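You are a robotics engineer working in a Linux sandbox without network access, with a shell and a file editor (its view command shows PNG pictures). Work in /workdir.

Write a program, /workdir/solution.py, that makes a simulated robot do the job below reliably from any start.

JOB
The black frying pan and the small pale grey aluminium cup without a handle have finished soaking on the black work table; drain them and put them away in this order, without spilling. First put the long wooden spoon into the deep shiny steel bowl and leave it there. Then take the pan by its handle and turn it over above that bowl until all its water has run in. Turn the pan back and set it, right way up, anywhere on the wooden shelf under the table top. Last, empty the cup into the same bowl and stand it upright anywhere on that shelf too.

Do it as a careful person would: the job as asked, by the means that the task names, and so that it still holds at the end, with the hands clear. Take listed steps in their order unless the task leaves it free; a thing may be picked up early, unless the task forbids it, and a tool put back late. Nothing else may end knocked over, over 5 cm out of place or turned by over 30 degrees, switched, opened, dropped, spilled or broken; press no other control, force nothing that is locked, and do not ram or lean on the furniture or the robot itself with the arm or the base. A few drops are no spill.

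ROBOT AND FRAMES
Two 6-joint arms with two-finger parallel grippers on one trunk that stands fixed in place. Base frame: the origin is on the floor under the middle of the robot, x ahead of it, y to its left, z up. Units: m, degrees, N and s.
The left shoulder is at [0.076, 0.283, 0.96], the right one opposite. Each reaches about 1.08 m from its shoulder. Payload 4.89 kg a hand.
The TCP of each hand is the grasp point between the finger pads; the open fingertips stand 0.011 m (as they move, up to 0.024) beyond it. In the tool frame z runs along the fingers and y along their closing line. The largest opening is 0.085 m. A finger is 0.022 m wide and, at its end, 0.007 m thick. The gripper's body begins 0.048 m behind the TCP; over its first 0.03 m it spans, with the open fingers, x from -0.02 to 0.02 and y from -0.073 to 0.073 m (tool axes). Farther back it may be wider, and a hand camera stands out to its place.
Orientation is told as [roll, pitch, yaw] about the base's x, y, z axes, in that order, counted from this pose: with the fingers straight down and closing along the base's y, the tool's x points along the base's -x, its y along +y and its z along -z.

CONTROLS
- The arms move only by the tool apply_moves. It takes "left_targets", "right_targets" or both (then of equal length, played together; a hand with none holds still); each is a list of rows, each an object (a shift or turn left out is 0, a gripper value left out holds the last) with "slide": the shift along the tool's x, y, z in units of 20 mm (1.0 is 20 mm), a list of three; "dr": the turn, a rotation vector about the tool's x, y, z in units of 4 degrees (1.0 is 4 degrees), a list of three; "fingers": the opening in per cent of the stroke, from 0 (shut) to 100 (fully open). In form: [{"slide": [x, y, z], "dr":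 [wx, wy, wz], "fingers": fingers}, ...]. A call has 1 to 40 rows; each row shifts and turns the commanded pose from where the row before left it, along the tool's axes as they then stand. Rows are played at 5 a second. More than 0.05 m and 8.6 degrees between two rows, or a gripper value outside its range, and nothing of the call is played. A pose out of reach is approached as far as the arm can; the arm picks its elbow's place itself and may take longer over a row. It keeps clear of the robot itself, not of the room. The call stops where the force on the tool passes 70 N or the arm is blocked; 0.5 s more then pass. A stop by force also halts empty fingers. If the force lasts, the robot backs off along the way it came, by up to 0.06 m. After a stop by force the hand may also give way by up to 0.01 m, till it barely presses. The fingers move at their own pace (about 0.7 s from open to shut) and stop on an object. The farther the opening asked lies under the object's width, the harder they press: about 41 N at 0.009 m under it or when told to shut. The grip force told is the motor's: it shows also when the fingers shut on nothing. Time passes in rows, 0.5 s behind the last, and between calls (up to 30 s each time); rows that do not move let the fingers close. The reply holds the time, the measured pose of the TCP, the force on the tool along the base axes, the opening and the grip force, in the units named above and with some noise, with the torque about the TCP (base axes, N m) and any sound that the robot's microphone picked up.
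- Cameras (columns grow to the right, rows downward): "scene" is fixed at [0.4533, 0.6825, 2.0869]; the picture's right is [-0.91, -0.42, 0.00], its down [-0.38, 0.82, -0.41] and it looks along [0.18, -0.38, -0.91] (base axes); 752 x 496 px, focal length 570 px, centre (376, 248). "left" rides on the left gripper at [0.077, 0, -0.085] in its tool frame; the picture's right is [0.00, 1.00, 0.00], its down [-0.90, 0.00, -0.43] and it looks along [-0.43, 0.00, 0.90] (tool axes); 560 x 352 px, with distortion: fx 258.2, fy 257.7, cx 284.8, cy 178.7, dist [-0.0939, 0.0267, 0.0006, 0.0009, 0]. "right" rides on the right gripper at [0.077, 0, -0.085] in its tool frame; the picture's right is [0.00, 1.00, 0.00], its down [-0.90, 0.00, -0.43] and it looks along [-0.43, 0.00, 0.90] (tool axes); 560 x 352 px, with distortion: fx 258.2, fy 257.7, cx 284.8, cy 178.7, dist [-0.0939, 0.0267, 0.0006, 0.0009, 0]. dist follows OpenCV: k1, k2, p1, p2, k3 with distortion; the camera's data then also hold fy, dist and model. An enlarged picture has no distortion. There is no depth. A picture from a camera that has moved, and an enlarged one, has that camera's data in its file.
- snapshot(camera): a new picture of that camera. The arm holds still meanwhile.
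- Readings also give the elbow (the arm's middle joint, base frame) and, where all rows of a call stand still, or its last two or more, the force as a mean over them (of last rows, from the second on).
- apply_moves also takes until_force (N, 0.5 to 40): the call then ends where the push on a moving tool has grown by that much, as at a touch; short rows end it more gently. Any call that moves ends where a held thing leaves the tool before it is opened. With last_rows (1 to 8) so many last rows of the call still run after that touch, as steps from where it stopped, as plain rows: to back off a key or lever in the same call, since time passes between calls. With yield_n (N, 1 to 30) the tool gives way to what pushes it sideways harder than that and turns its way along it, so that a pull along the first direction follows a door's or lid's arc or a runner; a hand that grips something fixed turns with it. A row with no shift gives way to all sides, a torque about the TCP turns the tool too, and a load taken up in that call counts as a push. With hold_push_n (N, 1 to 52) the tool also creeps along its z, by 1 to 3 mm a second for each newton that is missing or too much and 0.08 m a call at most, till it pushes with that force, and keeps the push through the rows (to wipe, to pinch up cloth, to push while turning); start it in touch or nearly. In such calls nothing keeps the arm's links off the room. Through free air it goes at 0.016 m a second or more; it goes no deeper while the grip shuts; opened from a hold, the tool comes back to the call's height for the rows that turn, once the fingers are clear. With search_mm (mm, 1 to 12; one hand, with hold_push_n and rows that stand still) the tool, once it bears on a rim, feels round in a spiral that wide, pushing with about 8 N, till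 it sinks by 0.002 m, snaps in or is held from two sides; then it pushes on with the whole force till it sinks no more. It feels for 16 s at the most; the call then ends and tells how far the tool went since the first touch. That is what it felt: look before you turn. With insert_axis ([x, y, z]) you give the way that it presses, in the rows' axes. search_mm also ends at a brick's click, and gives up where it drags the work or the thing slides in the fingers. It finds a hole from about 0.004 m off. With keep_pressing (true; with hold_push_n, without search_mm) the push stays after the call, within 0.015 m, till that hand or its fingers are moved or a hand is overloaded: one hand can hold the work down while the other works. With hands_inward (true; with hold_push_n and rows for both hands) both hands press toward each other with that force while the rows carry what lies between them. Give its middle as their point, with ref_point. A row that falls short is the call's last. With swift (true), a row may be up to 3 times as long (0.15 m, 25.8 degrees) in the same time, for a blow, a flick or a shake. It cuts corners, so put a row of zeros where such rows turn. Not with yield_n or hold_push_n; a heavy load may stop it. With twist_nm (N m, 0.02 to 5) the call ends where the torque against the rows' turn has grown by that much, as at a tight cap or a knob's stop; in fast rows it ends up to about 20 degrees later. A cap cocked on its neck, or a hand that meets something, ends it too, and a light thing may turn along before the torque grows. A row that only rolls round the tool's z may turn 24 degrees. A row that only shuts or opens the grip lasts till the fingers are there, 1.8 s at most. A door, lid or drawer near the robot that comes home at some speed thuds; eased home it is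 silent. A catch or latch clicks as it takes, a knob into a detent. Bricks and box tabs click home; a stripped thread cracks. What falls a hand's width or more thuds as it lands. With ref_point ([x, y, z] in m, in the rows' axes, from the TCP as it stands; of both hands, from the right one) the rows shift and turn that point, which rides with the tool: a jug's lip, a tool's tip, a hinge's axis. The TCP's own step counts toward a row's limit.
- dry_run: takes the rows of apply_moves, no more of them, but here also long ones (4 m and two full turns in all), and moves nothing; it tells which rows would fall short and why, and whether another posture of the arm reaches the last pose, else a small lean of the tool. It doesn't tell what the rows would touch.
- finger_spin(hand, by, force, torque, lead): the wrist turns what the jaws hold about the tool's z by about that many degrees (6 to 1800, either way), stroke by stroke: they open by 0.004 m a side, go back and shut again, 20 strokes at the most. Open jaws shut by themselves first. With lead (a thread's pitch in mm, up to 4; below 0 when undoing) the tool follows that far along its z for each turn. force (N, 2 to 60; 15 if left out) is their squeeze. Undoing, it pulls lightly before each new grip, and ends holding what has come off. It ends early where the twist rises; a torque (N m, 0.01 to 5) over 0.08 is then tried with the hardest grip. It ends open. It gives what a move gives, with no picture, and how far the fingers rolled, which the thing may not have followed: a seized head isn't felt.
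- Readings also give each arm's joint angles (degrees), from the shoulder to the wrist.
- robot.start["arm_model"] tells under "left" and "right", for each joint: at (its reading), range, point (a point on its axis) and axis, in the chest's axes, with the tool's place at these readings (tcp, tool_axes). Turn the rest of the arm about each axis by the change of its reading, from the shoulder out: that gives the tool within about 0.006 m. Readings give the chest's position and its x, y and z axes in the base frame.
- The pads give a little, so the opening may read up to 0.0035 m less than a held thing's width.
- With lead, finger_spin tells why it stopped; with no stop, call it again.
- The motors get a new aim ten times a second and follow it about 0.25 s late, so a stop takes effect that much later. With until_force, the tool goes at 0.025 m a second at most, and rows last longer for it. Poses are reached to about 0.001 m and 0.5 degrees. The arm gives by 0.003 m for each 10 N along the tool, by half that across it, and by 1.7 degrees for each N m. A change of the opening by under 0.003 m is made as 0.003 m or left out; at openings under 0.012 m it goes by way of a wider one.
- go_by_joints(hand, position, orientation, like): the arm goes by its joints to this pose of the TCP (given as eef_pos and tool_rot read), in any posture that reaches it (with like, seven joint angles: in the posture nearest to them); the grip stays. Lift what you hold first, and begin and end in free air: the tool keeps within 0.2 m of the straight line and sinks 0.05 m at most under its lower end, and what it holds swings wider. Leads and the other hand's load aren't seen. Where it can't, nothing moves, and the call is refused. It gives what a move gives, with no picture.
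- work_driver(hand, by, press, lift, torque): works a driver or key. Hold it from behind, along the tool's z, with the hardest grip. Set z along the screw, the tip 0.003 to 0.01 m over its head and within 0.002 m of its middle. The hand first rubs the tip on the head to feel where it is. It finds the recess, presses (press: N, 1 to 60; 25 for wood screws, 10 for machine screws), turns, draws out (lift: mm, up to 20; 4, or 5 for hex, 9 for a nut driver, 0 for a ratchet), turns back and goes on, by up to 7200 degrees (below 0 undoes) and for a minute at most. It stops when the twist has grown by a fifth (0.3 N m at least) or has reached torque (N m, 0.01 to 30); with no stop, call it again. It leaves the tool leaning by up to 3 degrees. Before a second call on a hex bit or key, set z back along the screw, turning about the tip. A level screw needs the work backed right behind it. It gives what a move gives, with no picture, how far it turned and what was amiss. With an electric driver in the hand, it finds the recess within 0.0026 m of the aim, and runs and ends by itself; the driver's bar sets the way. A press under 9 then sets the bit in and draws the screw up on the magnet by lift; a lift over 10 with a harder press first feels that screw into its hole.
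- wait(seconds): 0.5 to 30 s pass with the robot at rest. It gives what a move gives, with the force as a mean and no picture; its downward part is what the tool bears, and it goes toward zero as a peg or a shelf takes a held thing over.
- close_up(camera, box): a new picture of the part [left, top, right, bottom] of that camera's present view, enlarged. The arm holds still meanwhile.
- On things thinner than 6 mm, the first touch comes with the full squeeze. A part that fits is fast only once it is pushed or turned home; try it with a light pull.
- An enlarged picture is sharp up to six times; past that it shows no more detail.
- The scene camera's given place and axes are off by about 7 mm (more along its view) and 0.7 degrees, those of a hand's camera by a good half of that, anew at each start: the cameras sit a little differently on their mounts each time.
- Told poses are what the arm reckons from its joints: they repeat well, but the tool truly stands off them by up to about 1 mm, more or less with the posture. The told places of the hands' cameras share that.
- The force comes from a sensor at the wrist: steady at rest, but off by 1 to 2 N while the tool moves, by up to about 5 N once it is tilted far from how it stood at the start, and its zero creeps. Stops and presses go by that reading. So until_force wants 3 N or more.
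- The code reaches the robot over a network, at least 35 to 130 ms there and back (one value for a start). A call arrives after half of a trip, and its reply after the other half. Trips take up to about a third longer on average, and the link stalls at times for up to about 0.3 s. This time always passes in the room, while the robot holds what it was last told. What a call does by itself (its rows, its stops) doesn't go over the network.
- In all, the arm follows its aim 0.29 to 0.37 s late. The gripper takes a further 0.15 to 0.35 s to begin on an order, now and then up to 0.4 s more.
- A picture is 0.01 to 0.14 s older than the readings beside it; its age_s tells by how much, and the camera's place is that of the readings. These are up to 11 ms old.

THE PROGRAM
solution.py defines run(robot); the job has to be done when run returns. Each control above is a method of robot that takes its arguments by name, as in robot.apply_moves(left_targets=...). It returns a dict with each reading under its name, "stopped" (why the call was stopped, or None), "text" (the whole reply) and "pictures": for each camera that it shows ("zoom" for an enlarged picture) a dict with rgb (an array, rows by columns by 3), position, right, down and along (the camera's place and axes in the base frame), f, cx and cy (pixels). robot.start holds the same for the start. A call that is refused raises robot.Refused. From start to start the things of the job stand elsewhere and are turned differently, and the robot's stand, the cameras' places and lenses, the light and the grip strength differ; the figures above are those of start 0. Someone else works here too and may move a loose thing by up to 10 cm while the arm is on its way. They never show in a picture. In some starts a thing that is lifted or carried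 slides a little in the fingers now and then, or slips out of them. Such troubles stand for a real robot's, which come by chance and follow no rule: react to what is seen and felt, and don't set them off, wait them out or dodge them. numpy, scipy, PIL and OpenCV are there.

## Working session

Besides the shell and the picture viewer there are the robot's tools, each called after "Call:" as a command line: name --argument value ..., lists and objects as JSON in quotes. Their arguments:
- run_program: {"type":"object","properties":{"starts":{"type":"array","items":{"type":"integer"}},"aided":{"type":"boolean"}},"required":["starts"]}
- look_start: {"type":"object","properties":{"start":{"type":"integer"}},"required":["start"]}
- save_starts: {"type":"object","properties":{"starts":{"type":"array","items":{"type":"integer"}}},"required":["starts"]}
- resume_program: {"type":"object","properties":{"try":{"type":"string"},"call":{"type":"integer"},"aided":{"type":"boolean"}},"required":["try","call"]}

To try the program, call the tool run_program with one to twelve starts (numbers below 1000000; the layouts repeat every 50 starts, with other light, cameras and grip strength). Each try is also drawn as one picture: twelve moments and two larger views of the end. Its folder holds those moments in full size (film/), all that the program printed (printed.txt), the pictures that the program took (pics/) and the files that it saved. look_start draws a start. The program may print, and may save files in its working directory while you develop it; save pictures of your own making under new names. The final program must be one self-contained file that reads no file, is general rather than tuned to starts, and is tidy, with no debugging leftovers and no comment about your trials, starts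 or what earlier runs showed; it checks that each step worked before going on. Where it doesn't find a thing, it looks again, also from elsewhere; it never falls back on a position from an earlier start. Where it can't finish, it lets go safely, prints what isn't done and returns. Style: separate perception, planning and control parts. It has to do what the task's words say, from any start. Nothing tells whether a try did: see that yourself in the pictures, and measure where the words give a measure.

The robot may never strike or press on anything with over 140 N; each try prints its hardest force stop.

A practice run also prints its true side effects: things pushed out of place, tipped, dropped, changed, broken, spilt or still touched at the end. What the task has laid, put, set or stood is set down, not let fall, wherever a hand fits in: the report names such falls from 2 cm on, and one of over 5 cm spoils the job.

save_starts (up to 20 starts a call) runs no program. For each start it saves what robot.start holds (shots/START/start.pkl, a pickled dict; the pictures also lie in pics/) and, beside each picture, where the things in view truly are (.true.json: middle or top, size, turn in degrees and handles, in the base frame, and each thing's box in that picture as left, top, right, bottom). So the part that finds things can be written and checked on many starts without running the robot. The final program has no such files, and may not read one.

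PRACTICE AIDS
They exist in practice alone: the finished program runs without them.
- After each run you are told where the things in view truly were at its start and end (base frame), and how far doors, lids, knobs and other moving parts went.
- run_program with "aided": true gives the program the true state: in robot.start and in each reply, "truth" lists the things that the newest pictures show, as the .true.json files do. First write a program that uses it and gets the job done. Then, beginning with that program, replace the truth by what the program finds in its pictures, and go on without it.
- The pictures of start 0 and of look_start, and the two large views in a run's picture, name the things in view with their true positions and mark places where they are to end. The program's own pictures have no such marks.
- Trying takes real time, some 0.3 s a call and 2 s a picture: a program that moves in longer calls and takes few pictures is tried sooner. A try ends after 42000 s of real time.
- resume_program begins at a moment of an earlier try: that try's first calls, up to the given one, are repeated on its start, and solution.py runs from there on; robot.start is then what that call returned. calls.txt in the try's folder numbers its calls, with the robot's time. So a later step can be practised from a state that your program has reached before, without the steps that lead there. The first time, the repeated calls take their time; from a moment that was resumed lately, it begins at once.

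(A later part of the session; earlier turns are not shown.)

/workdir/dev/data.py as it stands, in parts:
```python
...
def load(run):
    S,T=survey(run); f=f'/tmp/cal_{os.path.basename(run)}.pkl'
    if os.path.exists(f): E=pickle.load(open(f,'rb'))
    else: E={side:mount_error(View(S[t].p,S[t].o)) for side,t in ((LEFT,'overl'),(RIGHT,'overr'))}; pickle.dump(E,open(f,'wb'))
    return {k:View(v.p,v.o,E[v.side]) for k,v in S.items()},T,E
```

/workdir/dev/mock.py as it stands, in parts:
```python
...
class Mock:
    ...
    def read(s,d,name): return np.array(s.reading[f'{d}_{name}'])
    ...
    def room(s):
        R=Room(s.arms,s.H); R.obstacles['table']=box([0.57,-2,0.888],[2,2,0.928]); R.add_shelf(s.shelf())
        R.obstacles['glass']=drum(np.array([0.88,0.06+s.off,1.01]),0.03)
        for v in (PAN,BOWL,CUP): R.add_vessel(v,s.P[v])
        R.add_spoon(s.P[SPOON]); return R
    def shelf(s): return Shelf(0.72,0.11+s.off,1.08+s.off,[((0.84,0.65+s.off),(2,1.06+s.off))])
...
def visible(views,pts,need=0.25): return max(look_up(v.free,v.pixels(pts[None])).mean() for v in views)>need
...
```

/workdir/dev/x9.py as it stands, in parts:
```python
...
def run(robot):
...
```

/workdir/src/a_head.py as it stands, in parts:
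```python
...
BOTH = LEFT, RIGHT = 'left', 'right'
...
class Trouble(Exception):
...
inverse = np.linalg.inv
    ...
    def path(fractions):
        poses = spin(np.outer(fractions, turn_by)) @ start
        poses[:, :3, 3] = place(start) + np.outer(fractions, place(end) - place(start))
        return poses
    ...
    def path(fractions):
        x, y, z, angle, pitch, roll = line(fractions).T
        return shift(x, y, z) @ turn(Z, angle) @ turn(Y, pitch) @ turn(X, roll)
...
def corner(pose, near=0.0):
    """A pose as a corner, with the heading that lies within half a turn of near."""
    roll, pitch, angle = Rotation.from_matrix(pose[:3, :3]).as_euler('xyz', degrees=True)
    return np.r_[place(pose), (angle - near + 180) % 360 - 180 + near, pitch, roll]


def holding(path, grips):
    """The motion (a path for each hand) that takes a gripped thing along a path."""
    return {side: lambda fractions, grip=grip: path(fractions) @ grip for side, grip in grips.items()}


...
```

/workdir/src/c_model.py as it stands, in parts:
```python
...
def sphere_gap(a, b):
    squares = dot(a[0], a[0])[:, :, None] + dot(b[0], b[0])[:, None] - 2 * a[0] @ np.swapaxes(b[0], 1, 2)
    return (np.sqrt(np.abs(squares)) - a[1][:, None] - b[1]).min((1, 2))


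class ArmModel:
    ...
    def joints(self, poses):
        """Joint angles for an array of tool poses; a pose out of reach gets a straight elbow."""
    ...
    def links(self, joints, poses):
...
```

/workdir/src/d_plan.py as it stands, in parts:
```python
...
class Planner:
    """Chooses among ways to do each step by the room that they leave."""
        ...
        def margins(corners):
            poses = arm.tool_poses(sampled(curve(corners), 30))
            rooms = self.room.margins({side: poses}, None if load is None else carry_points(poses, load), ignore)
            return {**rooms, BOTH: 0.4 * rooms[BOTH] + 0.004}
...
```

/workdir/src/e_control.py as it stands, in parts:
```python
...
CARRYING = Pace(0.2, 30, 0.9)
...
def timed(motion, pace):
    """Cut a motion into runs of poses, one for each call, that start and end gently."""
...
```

```bash
cd /workdir; grep "^pre" runs/028_start79/printed.txt; cat > dev/replay.py <<'EOF'
"""Replays a run's pictures through the real perception with the kinematic mock: gives the plans of that run."""
import sys; a=sys.argv[1:]; __name__='x'
exec(open('/workdir/dev/mock.py').read().split('def visible(views')[0])
from PIL import Image
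def pic(path):
    j=json.load(open(path[:-4]+'.json')); j={k:(np.array(v) if isinstance(v,list) else v) for k,v in j.items()}
    j['rgb']=np.array(Image.open(path).convert('RGB')); return j
class Stop(BaseException): pass
class Replay(Mock):
    def __init__(s,run):
        k=int(run.split('start')[-1]); super().__init__(k%50,'n'); s.files=[f for f in sorted(glob.glob(run+'/pics/*.png')) if '/000_' not in f]
        s.start=dict(s.start); s.start['pictures']={c:pic(f'{run}/pics/000_{c}.png') for c in('scene','left','right')}
    def next(s,name):
        f=s.files.pop(0); assert name in f,(name,f); s.n+=1; return {'pictures':{name:pic(f)}}
    def snapshot(s,camera): return s.next(camera)
    def close_up(s,camera,box): return s.next('zoom')
def pairs(P,moves):
    L={}; J={}
    for d in BOTH:
        J[d]=P.arms[d].joints(moves[d]); L[d]=P.arms[d].links(J[d],moves[d])
    R={(x,y):sphere_gap(L[LEFT][x],L[RIGHT][y]) for x in L[LEFT] for y in L[RIGHT]}
    for k,v in R.items():
        if v.min()<0.08 and k!=('hand','hand'): print('  L',k[0],'R',k[1],(v*1000).round().astype(int))
    for k,v in P.room.margins(moves).items():
        if v.min()<0.06 and k[1] in('joints','itself','stand'): print('  ',k,(v*1000).round().astype(int))
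    return J
_f=Planner.pan_to_shelf
def f(s,grips,start):
    r=_f(s,grips,start); runs=timed(holding(r,grips),CARRYING); print([len(x[LEFT]) for x in runs],'edge',s.edge,s.shelf.front,s.shelf.right)
    moves={d:np.concatenate([x[d] for x in runs])[1::2] for d in BOTH}; J=pairs(s,moves)
    if len(a)==1: print(np.c_[[corner(p@inverse(grips[LEFT]),240) for p in moves[LEFT]]*np.array([1000,1000,1000,1,1,1]),J[LEFT],J[RIGHT]].round().astype(int))
    print('fastest joint/row',[np.abs(np.diff(J[d],axis=0)).max(0).round(0)/2 for d in BOTH])
    pickle.dump((s.edge,s.shelf.__dict__,runs,start),open('/tmp/route_%s.pkl'%r_.split('start')[-1],'wb'))
    raise Stop
Planner.pan_to_shelf=f
for r_ in a:
    print(r_); M=Replay(r_)
    try: run(M)
    except Stop: pass
EOF
OMP_NUM_THREADS=1 python3 dev/replay.py runs/027_start71; OMP_NUM_THREADS=1 python3 dev/replay.py runs/027_start53 runs/027_start76 runs/027_start85 runs/027_start82
```

```text
pre [(array([0.01 , 1.067]), array([-44.6, -22.6,   0. , 151.8,  33.5, -39.1,  95.9])), (array([0.001, 0.311]), array([ 40.4,  23.8,   0. , 102.7, 177.2,  71.4, -14.9]))]
runs/027_start71
[38] edge 0.5665533584669344 0.7118742623449656 0.09767095089235978
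   ('left', 'joints') [84 79 73 68 67 69 77 57 43 41 41 41 43 51 68 76 69 62 61]
   ('left', 'itself') [64 61 57 53 51 52 60 64 54 66 73 82 86 82 69 63 63 65 66]
   ('left', 'stand') [105 105 105 105 105 105 105 105 105 105  88  51  38  67 105 105 105 105 105]
   ('right', 'joints') [58 61 65 70 74 78 81 82 82 81 85 91 80 80 93 82 63 55 54]
   ('right', 'itself') [57 58 59 60 62 63 64 65 65 64 66 58 48 45 53 58 58 55 54]
[[ 720  109 1145  249    0    0   40   27   74    5 -128  105   -8   -1  105  120   39  -68]
 [ 677  159 1142  252   -2   -2   39   21   82    4 -131  107   -3   -2  104  119   41  -66]
 [ 618  226 1138  257   -3   -3   38   13   91    2 -134  111    5   -2  103  119   43  -62]
 [ 559  293 1131  261   -5   -5   37    5   99   -1 -136  115   13    0  100  120   45  -57]
 [ 502  358 1121  265   -7   -7   34   -3  107   -4 -137  119   21    3   97  120   47  -53]
 [ 445  422 1105  270   -8   -8   30  -12  115   -8 -135  122   29    8   92  121   49  -48]
 [ 393  482 1074  273  -10  -10   22  -22  125   -9 -131  122   36   14   89  124   51  -44]
 [ 376  500 1003  274  -10  -10   19  -22  136    1 -129  122   38   18   94  133   51  -43]
 [ 385  502  924  275  -11  -11   18  -13  142   17 -128  122   37   24   97  141   51  -45]
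 [ 416  494  853  275  -11  -11   16    3  143   33 -126  123   35   30   97  145   50  -47]
 [ 479  449  805  265  -10  -10   17   16  143   50 -118  117   32   32  109  165   52  -39]
 [ 538  400  777  253   -8   -8   15   25  143   63 -106  111   30   34  119  186   57  -28]
 [ 593  354  754  241   -6   -7   11   33  142   73  -91  105   31   39  124  204   64  -17]
 [ 650  312  723  230   -4   -5    4   43  138   81  -74  101   34   47  124  218   75   -7]
 [ 707  287  668  220   -2   -3   -3   56  130   88  -56   98   38   60  116  226   88    1]
 [ 738  299  603  217   -1   -1   -8   68  121   92  -48   97   41   71  105  228   93    4]
 [ 784  294  543  215    0    0   -7   77  108   90  -48   97   39   80   94  227   92    2]
 [ 828  269  516  215    0    0   -3   81   98   84  -51   98   34   84   89  227   89   -1]
 [ 837  263  513  215    0    0   -3   82   96   83  -52   98   33   85   88  226   88   -1]]
fastest joint/row [array([3.5, 8. , 6.5, 8.5, 8.5, 3. ]), array([ 4. ,  6. ,  6. , 10.5,  6. ,  5.5])]
runs/027_start53
[23, 23] edge 0.5746311570942195 0.7210425038751014 0.10462553563137722
   ('left', 'joints') [88 83 77 73 70 71 75 73 54 46 47 48 49 46 42 39 42 53 50 39 50 62 61]
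   ('left', 'itself') [67 63 60 57 55 54 58 64 64 63 62 62 64 72 82 86 80 65 54 51 54 58 59]
   ('left', 'stand') [105 105 105 105 105 105 105 105 105 105 105 105 105  97  60  39  47  93 105 105 105 105 105]
   ('right', 'joints') [57 60 63 67 71 74 78 81 82 80 79 79 79 83 91 79 78 88 97 75 59 54 53]
   ('right', 'itself') [56 57 58 59 61 62 63 64 64 64 64 64 64 65 59 50 48 58 70 72 69 64 63]
   ('right', 'stand') [105 105 105 105 105 105 105 105 105 105 105 105 105 105 105 105  94  55  50  66 105 105 105]
fastest joint/row [array([ 4.5,  6. ,  6.5,  7.5, 10. ,  3.5]), array([ 4. ,  6. ,  6. , 10.5,  7. ,  6. ])]
runs/027_start76
[23, 23] edge 0.5723482789543086 0.7229697036056346 0.1007377960470035
   ('left', 'joints') [88 83 77 72 69 70 75 67 49 44 47 47 49 46 42 39 42 53 47 39 51 62 61]
   ('left', 'itself') [67 63 60 57 54 54 58 66 62 62 63 63 65 73 82 86 78 63 53 52 55 59 59]
   ('left', 'stand') [105 105 105 105 105 105 105 105 105 105 105 105 105  92  57  38  48  96 105 105 105 105 105]
   ('right', 'joints') [58 60 64 68 72 76 80 83 83 81 79 79 80 84 87 77 77 88 95 73 59 54 53]
   ('right', 'itself') [57 57 59 60 61 63 64 65 65 64 64 64 64 66 58 49 49 60 71 72 69 63 62]
   ('right', 'stand') [105 105 105 105 105 105 105 105 105 105 105 105 105 105 105 105  85  46  42  61 105 105 105]
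fastest joint/row [array([ 4.5,  7. ,  6.5,  7. , 10. ,  3.5]), array([ 4. ,  6. ,  6. , 10.5,  7.5,  6. ])]
runs/027_start85
[40] edge 0.5684536262155429 0.7119600873701222 0.11071383818870861
   ('left', 'joints') [74 70 65 61 60 61 66 77 59 45 41 41 41 44 52 68 76 69 62 61]
   ('left', 'itself') [58 56 51 46 44 45 49 60 63 58 66 73 82 86 82 69 63 62 64 64]
   ('left', 'stand') [105 105 105 105 105 105 105 105 105 105 105  90  51  38  67 105 105 105 105 105]
   ('right', 'joints') [55 57 61 65 69 73 77 81 81 81 80 84 93 81 81 93 82 63 55 54]
   ('right', 'itself') [56 57 58 59 60 62 63 64 65 64 64 66 58 48 45 52 58 58 56 55]
fastest joint/row [array([4.5, 7.5, 6.5, 8.5, 9. , 3. ]), array([ 4.5,  6. ,  6. , 10.5,  6. ,  5.5])]
runs/027_start82
[36] edge 0.5760243222523673 0.7231091668138123 0.3042968716267096
   ('left', 'joints') [136 128 117 107  99  91  74  53  41  42  41  38  44  63  50  40  47  49]
   ('left', 'itself') [83 82 78 74 71 68 67 68 46 62 71 84 82 64 54 52 53 54]
   ('left', 'stand') [105 105 105 105 105 105 105 105 105 105  74  39  66 105 105 105 105 105]
   ('right', 'joints') [ 77  76  76  76  78  80  83  84  82  77  78  88 108  93  71  49  40  39]
   ('right', 'itself') [63 63 62 63 63 64 65 65 65 63 63 56 50 54 65 73 73 73]
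fastest joint/row [array([ 7.5,  9. ,  7. , 10.5, 12.5,  5. ]), array([ 2.5,  5.5,  7.5, 11. ,  6.5,  6.5])]
```

```bash
cd /workdir; ls; wc -l src/*.py dev/*.py; cat build.sh
```

```text
__pycache__
build.sh
cam.py
dev
devlib.py
mk.sh
mont.py
pics
runs
shots
solution.py
src
start0
tab.py
v
   172 src/a_head.py
   352 src/b_perception.py
   202 src/c_model.py
   345 src/d_plan.py
   167 src/e_control.py
   408 src/f_job.py
    37 dev/base.py
    23 dev/data.py
    15 dev/e1.py
    35 dev/e2.py
    27 dev/e3.py
    15 dev/e4.py
    11 dev/e5.py
    19 dev/e6.py
     7 dev/e7.py
    25 dev/e8.py
    14 dev/e9.py
     8 dev/ed.py
    58 dev/kin.py
    51 dev/lib0.py
     7 dev/load.py
   172 dev/mock.py
    40 dev/offl.py
    51 dev/plan0.py
    39 dev/replay.py
    66 dev/trace.py
    42 dev/two.py
    45 dev/x1.py
    18 dev/x2.py
    37 dev/x3.py
    69 dev/x4.py
    24 dev/x5.py
    61 dev/x6.py
    30 dev/x7.py
     6 dev/x8.py
    37 dev/x9.py
  2735 total
#!/bin/bash
# build.sh final | build.sh dev 'extra python'
cd /workdir; S="src/a_head.py src/b_perception.py src/c_model.py src/d_plan.py src/e_control.py src/f_job.py"
if [ "$1" = final ]; then cat $S | grep -v '\.fit = ' > solution.py; else cat $S dev/base.py <(echo) dev/trace.py <(echo "$2") > solution.py; fi
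python3 -m py_compile solution.py
```

```bash
cd /workdir; cat src/e_control.py
```

```text
# ================================================================================================
# Control
# ================================================================================================
@dataclass(frozen=True)
class Pace:
    """Top speed (m/s), top rate of turn (degrees/s) and the time taken to reach them."""
    speed: float
    turning: float
    ramp: float


BRISK = Pace(0.22, 38, 0.5)
CAREFUL = Pace(0.07, 20, 0.6)
CARRYING = Pace(0.2, 30, 0.9)
STEADY = Pace(0.08, 12, 2.0)
SLIDING = Pace(0.04, 12, 1.6)
CREEPING = Pace(0.012, 4, 1.2)
ROWS_PER_SECOND, ROWS_PER_CALL = 5, 40


def timed(motion, pace):
    """Cut a motion into runs of poses, one for each call, that start and end gently."""
    fractions = np.linspace(0, 1, 200)
    sizes = [np.linalg.norm(part, axis=1) / top for path in motion.values()
             for part, top in zip(steps(path(fractions)), (pace.speed, pace.turning))]
    clock = np.r_[0, np.cumsum(np.max(sizes, axis=0) + 1e-6)]
    calls = int(np.ceil(clock[-1] / (ROWS_PER_CALL / ROWS_PER_SECOND - pace.ramp)))
    share = clock[-1] / calls
    ramp = min(pace.ramp, np.sqrt(share * pace.ramp))
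    count = min(ROWS_PER_CALL, int(np.ceil((max(share, ramp) + ramp) * ROWS_PER_SECOND)))
    time = (np.arange(count) + 0.5) / ROWS_PER_SECOND
    progress = np.cumsum(np.sin(np.pi / 2 * np.minimum(1, np.minimum(time, time[::-1]) / ramp)) ** 2)
    runs = [np.interp((call + progress / progress[-1]) * share, clock, fractions) for call in range(calls)]
    return [{side: path(run) for side, path in motion.items()} for run in runs]


class Control:
    """Both arms with their grippers. Aims are the poses that the hands were last told."""

    def __init__(self, robot):
        self.robot, self.reading = robot, robot.start
        self.aims = {side: self.pose(side) for side in BOTH}
        self.loaded, self.way_back = (), []

    def read(self, side, name):
        return np.array(self.reading[f'{side}_{name}'])

    def pose(self, side):
        pose = shift(*self.read(side, 'eef_pos'))
        pose[:3, :3] = Rotation.from_euler('xyz', self.read(side, 'tool_rot'), degrees=True).as_matrix()
        return pose @ FINGERS_DOWN

    def play(self, moves, opening=None, **options):
        """One row for each pose; tells whether all were played. A loaded arm sags, so its rows start from its aim."""
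        targets, sags, paths = {}, {}, {}
        for side, poses in moves.items():
            start = self.aims[side] if side in self.loaded else self.pose(side)
            sags[side], paths[side] = inverse(self.pose(side)) @ start, np.concatenate([[start], poses])
            rows = [{'slide': (a / 0.02).tolist(), 'dr': (b / 4).tolist()} for a, b in zip(*steps(paths[side]))]
            if opening is not None:
                rows[0]['fingers'] = 100 * opening / STROKE
            targets[f'{side}_targets'] = rows
        self.reading = self.robot.apply_moves(**targets, **options)
        for side, poses in moves.items():
            self.aims[side] = self.pose(side) @ sags[side] if self.reading['stopped'] else poses[-1]
        if set(moves) == set(self.loaded):
            played = np.argmin(sum(np.abs(path - self.aims[side]).sum((1, 2)) for side, path in paths.items()))
            self.way_back.append({side: path[:played][::-1] for side, path in paths.items()})
        return not self.reading['stopped']

    def play_all(self, moves, opening=None):
        for first in range(0, max(map(len, moves.values())), ROWS_PER_CALL):
            if not self.play({side: poses[first:first + ROWS_PER_CALL] for side, poses in moves.items()}, opening):
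                raise Trouble(self.reading['stopped'])
        for side in moves:
            distance, angle = difference(self.aims[side], self.pose(side))
            if distance > 0.025 or angle > 7:
                self.aims[side] = self.pose(side)
                raise Trouble(f'the {side} arm fell short of its goal')

    def follow(self, motion, pace, opening=None):
        for moves in timed(motion, pace):
            self.play_all(moves, opening)

    def go(self, goals, pace, opening=None):
        self.follow({side: straight(self.aims[side], goal) for side, goal in goals.items()}, pace, opening)

    def go_by_joints(self, side, goal, joints):
        angles = Rotation.from_matrix((goal @ FINGERS_DOWN)[:3, :3]).as_euler('xyz', degrees=True)
        self.reading = self.robot.go_by_joints(hand=side, position=place(goal).tolist(),
                                               orientation=angles.tolist(), like=np.insert(joints, 2, 0).tolist())
        self.aims[side] = self.pose(side)
        if self.reading['stopped']:
            raise Trouble(self.reading['stopped'])

    def flipped(self, side):
        return bool(self.read(side, 'joint angles')[5] < 0)

    def feel_towards(self, goals, force):
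        """Go slowly until the push has grown by this force; tells whether it did."""
        count = int(max(difference(self.aims[side], goal)[0] for side, goal in goals.items()) / 0.004) + 2
        moves = {side: sampled(straight(self.aims[side], goal), count)[1:] for side, goal in goals.items()}
        return not self.play(moves, until_force=force)

    def lower_to_touch(self, depth, force):
        return self.feel_towards({side: moved(self.aims[side], -depth * Z) for side in self.loaded}, force)

    def go_back(self):
        """Take what is held back along the way that it came."""
        for moves in self.way_back[::-1]:
            self.play_all(moves)

    def set_opening(self, sides, opening):
        rows = [{'fingers': 100 * opening / STROKE}]
        self.reading = self.robot.apply_moves(**{f'{side}_targets': rows for side in sides})

    def grip(self, sides):
        """Shut the jaws, one hand after the other."""
        self.loaded, self.way_back = sides, []
        for side in sides:
            self.set_opening([side], 0.0)

    def release(self, opening):
        sides, self.loaded = self.loaded, ()
        self.set_opening(sides, opening)

    def holds(self, side, widths):
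        return widths[0] < self.read(side, 'opening') < widths[1] and self.read(side, 'grasp_force') > 5

    def weight(self):
        """The downward force on the loaded hands."""
        return -sum(self.read(side, 'wrist_force')[2] for side in self.loaded)

    def wait(self, seconds):
        self.reading = self.robot.wait(seconds=seconds)


class Cameras:
    """Takes pictures, and makes up for how each camera sits off its told place."""

    def __init__(self, robot, control):
        self.robot, self.control = robot, control
        self.errors = {}
        self.whole_scene = View(robot.start['pictures'][SCENE])

    def hand(self, side):
        picture = self.robot.snapshot(camera=side)['pictures'][side]
        opening = self.control.read(side, 'opening')
        if side not in self.errors:
            self.errors[side] = mount_error(HandView(picture, np.eye(4), opening))
        return HandView(picture, self.errors[side], opening)

    def scene(self, target):
        """The scene camera's enlarged picture round a place, or None where that is out of its sight."""
        size = np.array(self.whole_scene.rgb.shape[1::-1])
        middle = self.whole_scene.pixels(target)
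        if not (np.all(middle > 0) and np.all(middle < size)):
            return None
        half = np.minimum(self.whole_scene.scale(target) * np.array([0.45, 0.3]), size / 2)
        middle = np.clip(middle, half, size - half)
        box = np.r_[middle - half, middle + half].round().astype(int).tolist()
        return View(self.robot.close_up(camera=SCENE, box=box)['pictures']['zoom'], self.errors[SCENE])

    def view(self, camera, target):
        return self.scene(target) if camera == SCENE else self.hand(camera)
```

```bash
cd /workdir; cat src/f_job.py
```

```text
# ================================================================================================
# The job
# ================================================================================================
# The range of openings that each hand reads while it has a proper hold.
SPOON_HOLD, CUP_HOLD, WALL_HOLD = {LEFT: (0.006, 0.018)}, {LEFT: (0.05, 0.083)}, {LEFT: (-0.005, 0.01)}
PINCH_HOLD, PAN_HOLD = {LEFT: (0.017, 0.03)}, {RIGHT: (0.02, 0.036), LEFT: (0.013, 0.026)}
# How wide the jaws come at a thing and leave it.
WALL_OPENING, HANDLE_OPENING, PINCH_OPENING = 0.03, 0.046, 0.055
TRIES, NEAR = 4, 0.45


class Job:
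    """The steps of the job. A step that meets trouble lets go, and is begun again with a new look."""

    def __init__(self, robot):
        self.robot, self.control = robot, Control(robot)
        self.cameras = Cameras(robot, self.control)
        self.planner = Planner(robot.start, self.control.aims)
        self.room, self.aims = self.planner.room, self.control.aims
        self.places, self.scene_places, self.spoon_heading = {}, {}, None
        self.load, self.hold, self.grips, self.engaged = None, {}, {}, {}

    def attempt(self, step):
        for _ in range(TRIES):
            try:
                step()
                return True
            except (Trouble, self.robot.Refused) as trouble:
                print(f'Trouble: {trouble}')
                self.recover()
        return False

    def recover(self):
        """Put back what is still held, and take the hands clear."""
        for action in (self.put_back, self.let_go):
            try:
                action()
            except (Trouble, self.robot.Refused) as trouble:
                print(f'Trouble: {trouble}')

    def put_back(self):
        if self.control.loaded and any(self.control.holds(side, widths) for side, widths in self.hold.items()):
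            try:
                self.control.go_back()
            finally:
                self.control.lower_to_touch(0.01, 3)

    # --- Looking ---------------------------------------------------------------------------------
    def note(self, thing, pose):
        self.places[thing] = pose
        if thing is not SPOON:
            self.room.add_vessel(thing, pose)
        if thing is BOWL and self.spoon_heading is not None:
            self.room.add_spoon(spoon_in_bowl(pose, self.spoon_heading, SPOON_REST))

    def on_table(self, vessel):
        return place(self.places[vessel])[2] > TABLE_TOP

    def sees(self, vessel, *cameras):
        """Whether one of these cameras shows the vessel. A distant look only corrects its place where it has moved."""
        known = self.places[vessel]
        for camera in cameras:
            view = self.cameras.view(camera, place(known))
            if view is None:
                continue
            if self.load in (PAN, CUP):
                view.hide(carry_points(self.held(), body(self.load)))
            pose = find_vessel([view], vessel, known)
            if pose is None:
                continue
            earlier = [known]
            if camera == SCENE:
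                earlier.append(self.scene_places.get(vessel, known))
                self.scene_places[vessel] = pose
            if np.linalg.norm(view.eye - place(pose)) < NEAR or all(displacement(vessel, it, pose) > MOVED for it in earlier):
                self.note(vessel, pose)
            return True
        return False

    def has_moved(self, vessel, *cameras):
        known = self.places[vessel]
        return self.sees(vessel, *cameras) and displacement(vessel, known, self.places[vessel]) > MOVED

    def confirm(self, vessel, camera):
        known = self.places[vessel]
        if not self.sees(vessel, camera) or displacement(vessel, known, self.places[vessel]) > MOVED:
            raise Trouble(f'the {vessel.name} is not where it was')

    def looks(self, side, target, distance, dips=(75, 55)):
        """Take a hand's camera to one viewpoint after the other."""
        for pose in islice(self.planner.viewpoints(side, target, distance, dips), 3):
            self.fly(side, pose, STROKE)
            yield

    def find(self, vessel, side, distance=0.36, dips=(75, 55)):
        middle = place(self.places[vessel] @ shift(0.05 if vessel is PAN else 0.0))
        if not any(self.sees(vessel, side) for _ in self.looks(side, middle, distance, dips)):
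            raise Trouble(f'the {vessel.name} is not to be seen')

    def watch_bowl(self):
        """Post the right hand where it sees the bowl."""
        self.fly(RIGHT, self.planner.lookout(self.places[BOWL]), STROKE)
        if not self.sees(BOWL, RIGHT, SCENE):
            self.find(BOWL, RIGHT)
            self.fly(RIGHT, self.planner.lookout(self.places[BOWL]))

    # --- Handling --------------------------------------------------------------------------------
    def fly(self, side, goal, opening=None, ignore=()):
        if max(np.divide(difference(self.aims[side], goal), (0.002, 1))) > 1:
            self.control.follow(self.planner.transit(side, goal, ignore=ignore), BRISK, opening)

    def set_wrist(self, flipped):
        """Change the left arm's posture, high up before the table."""
        arm = self.planner.arms[LEFT]
        poses = {False: shift(self.planner.edge - 0.07, 0.45, 1.3) @ FINGERS_DOWN,
                 True: shift(self.planner.edge - 0.02, 0.4, 1.25) @ turn(Z, -15) @ CUP_GRIP}
        arm.flipped = self.control.flipped(LEFT)
        if arm.flipped != flipped:
            self.fly(LEFT, poses[arm.flipped])
            arm.flipped = flipped
            self.control.go_by_joints(LEFT, poses[flipped], arm.joints(poses[flipped][None])[0])
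            if self.control.flipped(LEFT) != flipped:
                raise Trouble('the left wrist did not turn over')

    def take(self, thing, pose, grips, hold, opening):
        """Feel the last stretch towards the thing at this pose, and grip it."""
        self.engaged = {side: opening for side in grips}
        if self.control.feel_towards({side: pose @ grip for side, grip in grips.items()}, 6):
            raise Trouble('a hand met something on its way')
        if hold is PAN_HOLD:
            self.control.set_opening(BOTH, 0.034)
        self.load, self.hold, self.grips = thing, hold, dict(grips)
        self.control.grip(tuple(hold))
        self.check_hold()

    def check_hold(self):
        for side, widths in self.hold.items():
            if not self.control.holds(side, widths):
                raise Trouble(f'the {side} hand has no proper hold')

    def held(self):
        """The pose of what is held."""
        return self.aims[LEFT] @ inverse(self.grips[LEFT])

    def carry(self, path, pace):
        self.control.follow(holding(path, self.grips), pace)
        self.check_hold()

    def carry_to(self, goal, pace):
        self.carry(straight(self.held(), goal), pace)

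    def let_go(self, distance=STAND_OFF):
        """Open, keep in mind where the thing was left or lost, and back off."""
        engaged, load, self.engaged, self.load = self.engaged, self.load, {}, None
        if load is not None:
            self.note(load, self.held() if load is SPOON else standing(load, self.held()))
            self.control.release(max(engaged.values()))
        if engaged:
            self.control.go({side: self.aims[side] @ shift(z=-distance) for side in engaged}, CAREFUL)

    def pour(self, pour):
        """Turn the held vessel over, let it run dry and turn it back."""
        bowl, steps_so_far = self.places[BOWL], len(self.control.way_back)
        poses = pour.poses(bowl, pour.tilts(ROWS_PER_SECOND))
        self.control.play_all({side: poses @ grip for side, grip in self.grips.items()})
        self.check_hold()
        self.control.wait(1.5)
        self.carry(lambda fractions: pour.poses(bowl, pour.tilt * (1 - fractions)), CARRYING)
        del self.control.way_back[steps_so_far:]

    def set_down(self, distance):
        """Lower the vessel from over its spot till it is borne, and let go."""
        self.carry_to(moved(standing(self.load, self.held()), 0.02 * Z), CAREFUL)
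        if not self.control.lower_to_touch(0.05, 5 if self.load is PAN else 3):
            raise Trouble(f'the {self.load.name} found nothing to stand on')
        if self.load is PAN:
            self.control.lower_to_touch(0.004, 5)
        self.let_go(distance)

    # --- Steps -----------------------------------------------------------------------------------
    def survey(self):
        """Find the table's edge, the vessels and the spoon, looking down with both hands."""
        for number, (x, ys) in enumerate(((0.55, (0.5, -0.03)), (0.5, (0.7, -0.15)), (0.55, (0.25, -0.3)))):
            self.control.go({side: shift(x, y, 1.3) @ FINGERS_DOWN for side, y in zip(BOTH, ys)}, BRISK, STROKE)
            views = [self.cameras.hand(side) for side in BOTH]
            self.planner.edge = self.planner.edge or find_table_edge(views[0])
            if self.planner.edge is None:
                continue
            middle, reach = (self.planner.edge + 0.14, np.mean(ys)), (0.135, 0.75)
            for thing in {PAN, BOWL, CUP, SPOON} - set(self.places):
                pose = (find_lying_spoon(views, middle, reach) if thing is SPOON
                        else find_vessel(views, thing, shift(*middle, TABLE_TOP + thing.height), reach))
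                if pose is not None:
                    self.note(thing, pose)
            if len(self.places) == 4:
                self.cameras.errors[SCENE] = aim_error(self.cameras.whole_scene, self.places)
                return self.room.add_table(self.planner.edge)
        raise Trouble('not all things are to be seen')

    def survey_shelf(self):
        """Find the free part of the shelf, looking under the table's edge."""
        self.watch_bowl()
        for aside in (0.1, -0.1, 0.25):
            eye = shift(self.planner.edge - 0.14, place(self.places[PAN])[1] + aside, TABLE_TOP - 0.01)
            self.fly(LEFT, eye @ turn(Y, -20) @ FINGERS_DOWN)
            self.planner.shelf = find_shelf(self.cameras.hand(LEFT))
            if self.planner.shelf is not None:
                return self.room.add_shelf(self.planner.shelf)
        raise Trouble('the shelf is not to be seen')

    def find_spoon(self):
        """The views that show the spoon lying about; none where it is in the bowl."""
        middle = place(self.places[SPOON] @ shift(SPOON_LENGTH / 2)) * (1, 1, 0) + (TABLE_TOP + PAN.height) * Z
        for _ in self.looks(LEFT, middle, 0.4):
            views = [self.cameras.hand(LEFT)]
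            if self.sees_spoon_in_bowl(views):
                return []
            spoon = find_lying_spoon(views, middle, 0.25)
            if spoon is not None:
                self.note(SPOON, spoon)
                return views
        raise Trouble('the spoon is not to be seen')

    def sees_spoon_in_bowl(self, views):
        spoon = find_spoon_in_bowl(views, self.places[BOWL])
        if spoon is not None:
            self.spoon_heading = heading(spoon)
            self.note(BOWL, self.places[BOWL])
        return spoon is not None

    def put_spoon_into_bowl(self):
        self.set_wrist(False)
        self.sees(BOWL, RIGHT, SCENE)
        views = self.find_spoon()
        if views:
            self.lower_spoon_into_bowl(self.pick_spoon(views))
            self.let_go(0.1)
            if not self.sees_spoon_in_bowl([self.cameras.hand(LEFT)]) and self.find_spoon():
                raise Trouble('the spoon is not in the bowl')

    def pick_spoon(self, views):
        """Come down on the spoon, looking again on the way, and lift it. Tells which way it is to lean in the bowl."""
        spoon = self.places[SPOON]
        grip, angle = self.planner.spoon_place(spoon, spoon_grips(spoon), self.places)
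        self.fly(LEFT, spoon @ grip @ shift(z=-SPOON_RISE), HANDLE_OPENING, ('low things',))
        for stand_off in (0.05, None):
            views.append(self.cameras.hand(LEFT))
            seen = fit_spoon(views[-1:], spoon[None])
            if seen is None or difference(seen @ grip, spoon @ grip)[0] > 2 * MOVED:
                raise Trouble('the spoon is not where it was')
            agreed = fit_spoon(views, seen[None])
            spoon = seen if agreed is None else agreed
            if stand_off:
                self.engaged = {LEFT: HANDLE_OPENING}
                self.control.go({LEFT: spoon @ grip @ shift(z=-stand_off)}, CAREFUL)
        self.take(SPOON, spoon, {LEFT: grip}, SPOON_HOLD, HANDLE_OPENING)
        self.carry_to(moved(spoon, SPOON_RISE * Z), CARRYING)
        return angle

    def lower_spoon_into_bowl(self, angle):
        for _ in range(TRIES):
            goal = spoon_in_bowl(self.places[BOWL], angle, SPOON_LEAN)
            load = carry_points(inverse(self.grips[LEFT]), np.outer(np.linspace(0, SPOON_LENGTH, 8), X))
            self.control.follow(self.planner.transit(LEFT, moved(goal, SPOON_RISE * Z) @ self.grips[LEFT], load), CARRYING)
            self.check_hold()
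            if not self.has_moved(BOWL, RIGHT, SCENE):
                self.carry_to(moved(goal, 0.03 * Z), CAREFUL)
                self.control.lower_to_touch(0.045, 3)
                if not self.has_moved(BOWL, RIGHT, SCENE):
                    return self.check_hold()
                self.carry_to(moved(goal, SPOON_RISE * Z), CAREFUL)
            _, angle = self.planner.spoon_place(self.places[SPOON], [self.grips[LEFT]], self.places)
        raise Trouble('the bowl does not stay in its place')

    def turn_pan(self):
        """Slide the pan round on the table till both hands have room at its handle."""
        self.set_wrist(False)
        self.watch_bowl()
        for _ in range(TRIES):
            self.find(PAN, LEFT)
            for vessel in (BOWL, CUP):
                self.sees(vessel, RIGHT, SCENE)
            if least(self.planner.lifting_margins(self.places[PAN])) > 0.006:
                return
            grip, _ = self.planner.pan_slide(self.places)
            self.fly(LEFT, self.places[PAN] @ grip @ shift(z=-OVER_HANDLE), PINCH_OPENING, ('low things',))
            self.confirm(PAN, LEFT)
            self.control.go({LEFT: self.places[PAN] @ grip @ shift(z=-0.05)}, CAREFUL)
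            self.take(PAN, self.places[PAN], {LEFT: grip}, PINCH_HOLD, PINCH_OPENING)
            self.carry(self.planner.pan_slide(self.places)[1], SLIDING)
            self.let_go(0.1)
        raise Trouble('the pan does not come within reach of both hands')

    def lift_pan(self):
        """Grip the handle with both hands and raise the pan. Gives a function that makes up for the arms' give."""
        pan = self.places[PAN]
        self.set_wrist(True)
        for side, grip in PAN_GRIPS.items():
            self.fly(side, pan @ grip @ shift(z=-STAND_OFF), HANDLE_OPENING)
        if self.has_moved(PAN, SCENE):
            raise Trouble('the pan is not where it was')
        self.take(PAN, pan, PAN_GRIPS, PAN_HOLD, HANDLE_OPENING)
        gripped, unladen = {side: self.control.pose(side) for side in BOTH}, self.control.weight()

        def level_up():
            now = pan_in_hands(pan, gripped, {side: self.control.pose(side) for side in BOTH})
            self.grips = {side: inverse(now) @ self.aims[side] for side in BOTH}
        pivot = shift(*handle_point(0.175))
        self.carry_to(moved(pan, 0.025 * Z) @ pivot @ turn(Y, 2.5) @ inverse(pivot), CREEPING)
        if self.control.weight() - unladen < 3:
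            raise Trouble('the pan has not come up')
        level_up()
        self.carry_to(moved(pan, 0.035 * Z), CREEPING)
        return level_up

    def drain_pan(self, level_up):
        self.sees(BOWL, SCENE)
        for _ in range(TRIES):
            pour = self.planner.pan_pour(self.grips, self.places[BOWL])
            start = pour.poses(self.places[BOWL], [0])[0]
            self.carry(self.planner.pan_to_bowl(self.grips, self.held(), moved(start, OVER_SPOON * Z)), STEADY)
            if not self.has_moved(BOWL, SCENE, RIGHT):
                level_up()
                self.carry_to(start, STEADY)
                if not self.has_moved(BOWL, SCENE):
                    self.pour(pour)
                    level_up()
                    return self.carry_to(moved(start, 0.04 * Z), CAREFUL)
        raise Trouble('the bowl does not stay in its place')

    def drain_and_shelve_pan(self):
        if self.on_table(PAN):
            self.turn_pan()
            self.drain_pan(self.lift_pan())
            self.carry(self.planner.pan_to_shelf(self.grips, self.held()), CARRYING)
            self.set_down(STAND_OFF)
        self.find(PAN, RIGHT, 0.5, (35, 45, 25))

    def fetch_cup(self):
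        """Take the cup by its wall and stand it where the hand can come at it from the side."""
        self.set_wrist(False)
        self.find(CUP, LEFT)
        grip, spot = self.planner.cup_fetch(self.places[CUP], self.places[BOWL])
        self.fly(LEFT, self.places[CUP] @ grip @ shift(z=-0.11), WALL_OPENING, ('low things',))
        self.confirm(CUP, LEFT)
        self.control.go({LEFT: self.places[CUP] @ grip @ shift(z=-0.04)}, CAREFUL)
        self.take(CUP, self.places[CUP], {LEFT: grip}, WALL_HOLD, WALL_OPENING)
        self.carry(self.planner.cup_route(self.grips, self.held(), moved(spot, OVER_SPOT * Z)), STEADY)
        self.set_down(0.1)
        self.confirm(CUP, LEFT)

    def lift_cup(self):
        self.watch_bowl()
        if not self.sees(CUP, SCENE, RIGHT):
            self.find(CUP, RIGHT)
            self.watch_bowl()
        if self.planner.cup_approach(self.places[CUP])[1] < 0.012:
            self.fetch_cup()
        self.set_wrist(True)
        facing = turn(Z, self.planner.cup_approach(self.places[CUP])[0])

        def cup():
            return shift(*place(self.places[CUP])) @ facing
        self.fly(LEFT, moved(cup() @ CUP_GRIP @ shift(z=-0.11), 0.06 * Z), STROKE)
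        self.confirm(CUP, LEFT)
        self.engaged = {LEFT: STROKE}
        self.control.go({LEFT: cup() @ CUP_GRIP @ shift(z=-0.06)}, CAREFUL)
        self.confirm(CUP, LEFT)
        self.take(CUP, cup(), {LEFT: CUP_GRIP}, CUP_HOLD, STROKE)
        self.carry_to(moved(cup(), 0.03 * Z), STEADY)

    def look_at_cup_in_hand(self):
        self.grips[LEFT] = cup_grip_now(self.cameras.hand(LEFT), self.aims[LEFT], self.grips[LEFT])

    def drain_cup(self):
        self.look_at_cup_in_hand()
        for _ in range(TRIES):
            pour = self.planner.cup_pour(self.grips, self.held(), self.places[BOWL])
            start = pour.poses(self.places[BOWL], [0])[0]
            self.carry(self.planner.cup_route(self.grips, self.held(), start), STEADY)
            self.look_at_cup_in_hand()
            if not self.has_moved(BOWL, RIGHT, SCENE):
                self.carry_to(start, STEADY)
                return self.pour(pour)
        raise Trouble('the bowl does not stay in its place')

    def drain_and_shelve_cup(self):
        if self.on_table(CUP):
            self.lift_cup()
            self.drain_cup()
            self.carry(self.planner.cup_to_shelf(self.grips, self.held()), CARRYING)
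            self.look_at_cup_in_hand()
            self.set_down(0.1)
        if not self.sees(CUP, LEFT):
            self.find(CUP, LEFT, 0.35, (30, 40))


def run(robot):
    job = Job(robot)
    steps_in_order = (('find the things', job.survey), ('find the shelf', job.survey_shelf),
                      ('put the spoon into the bowl', job.put_spoon_into_bowl),
                      ('drain the pan and set it on the shelf', job.drain_and_shelve_pan),
                      ('empty the cup and stand it on the shelf', job.drain_and_shelve_cup))
    for number, (_, step) in enumerate(steps_in_order):
        if not job.attempt(step):
            print('Not done: ' + '; '.join(name for name, _ in steps_in_order[number:]))
            return
    print('Done: the spoon is in the bowl, and the pan and the cup stand drained on the shelf.')
```

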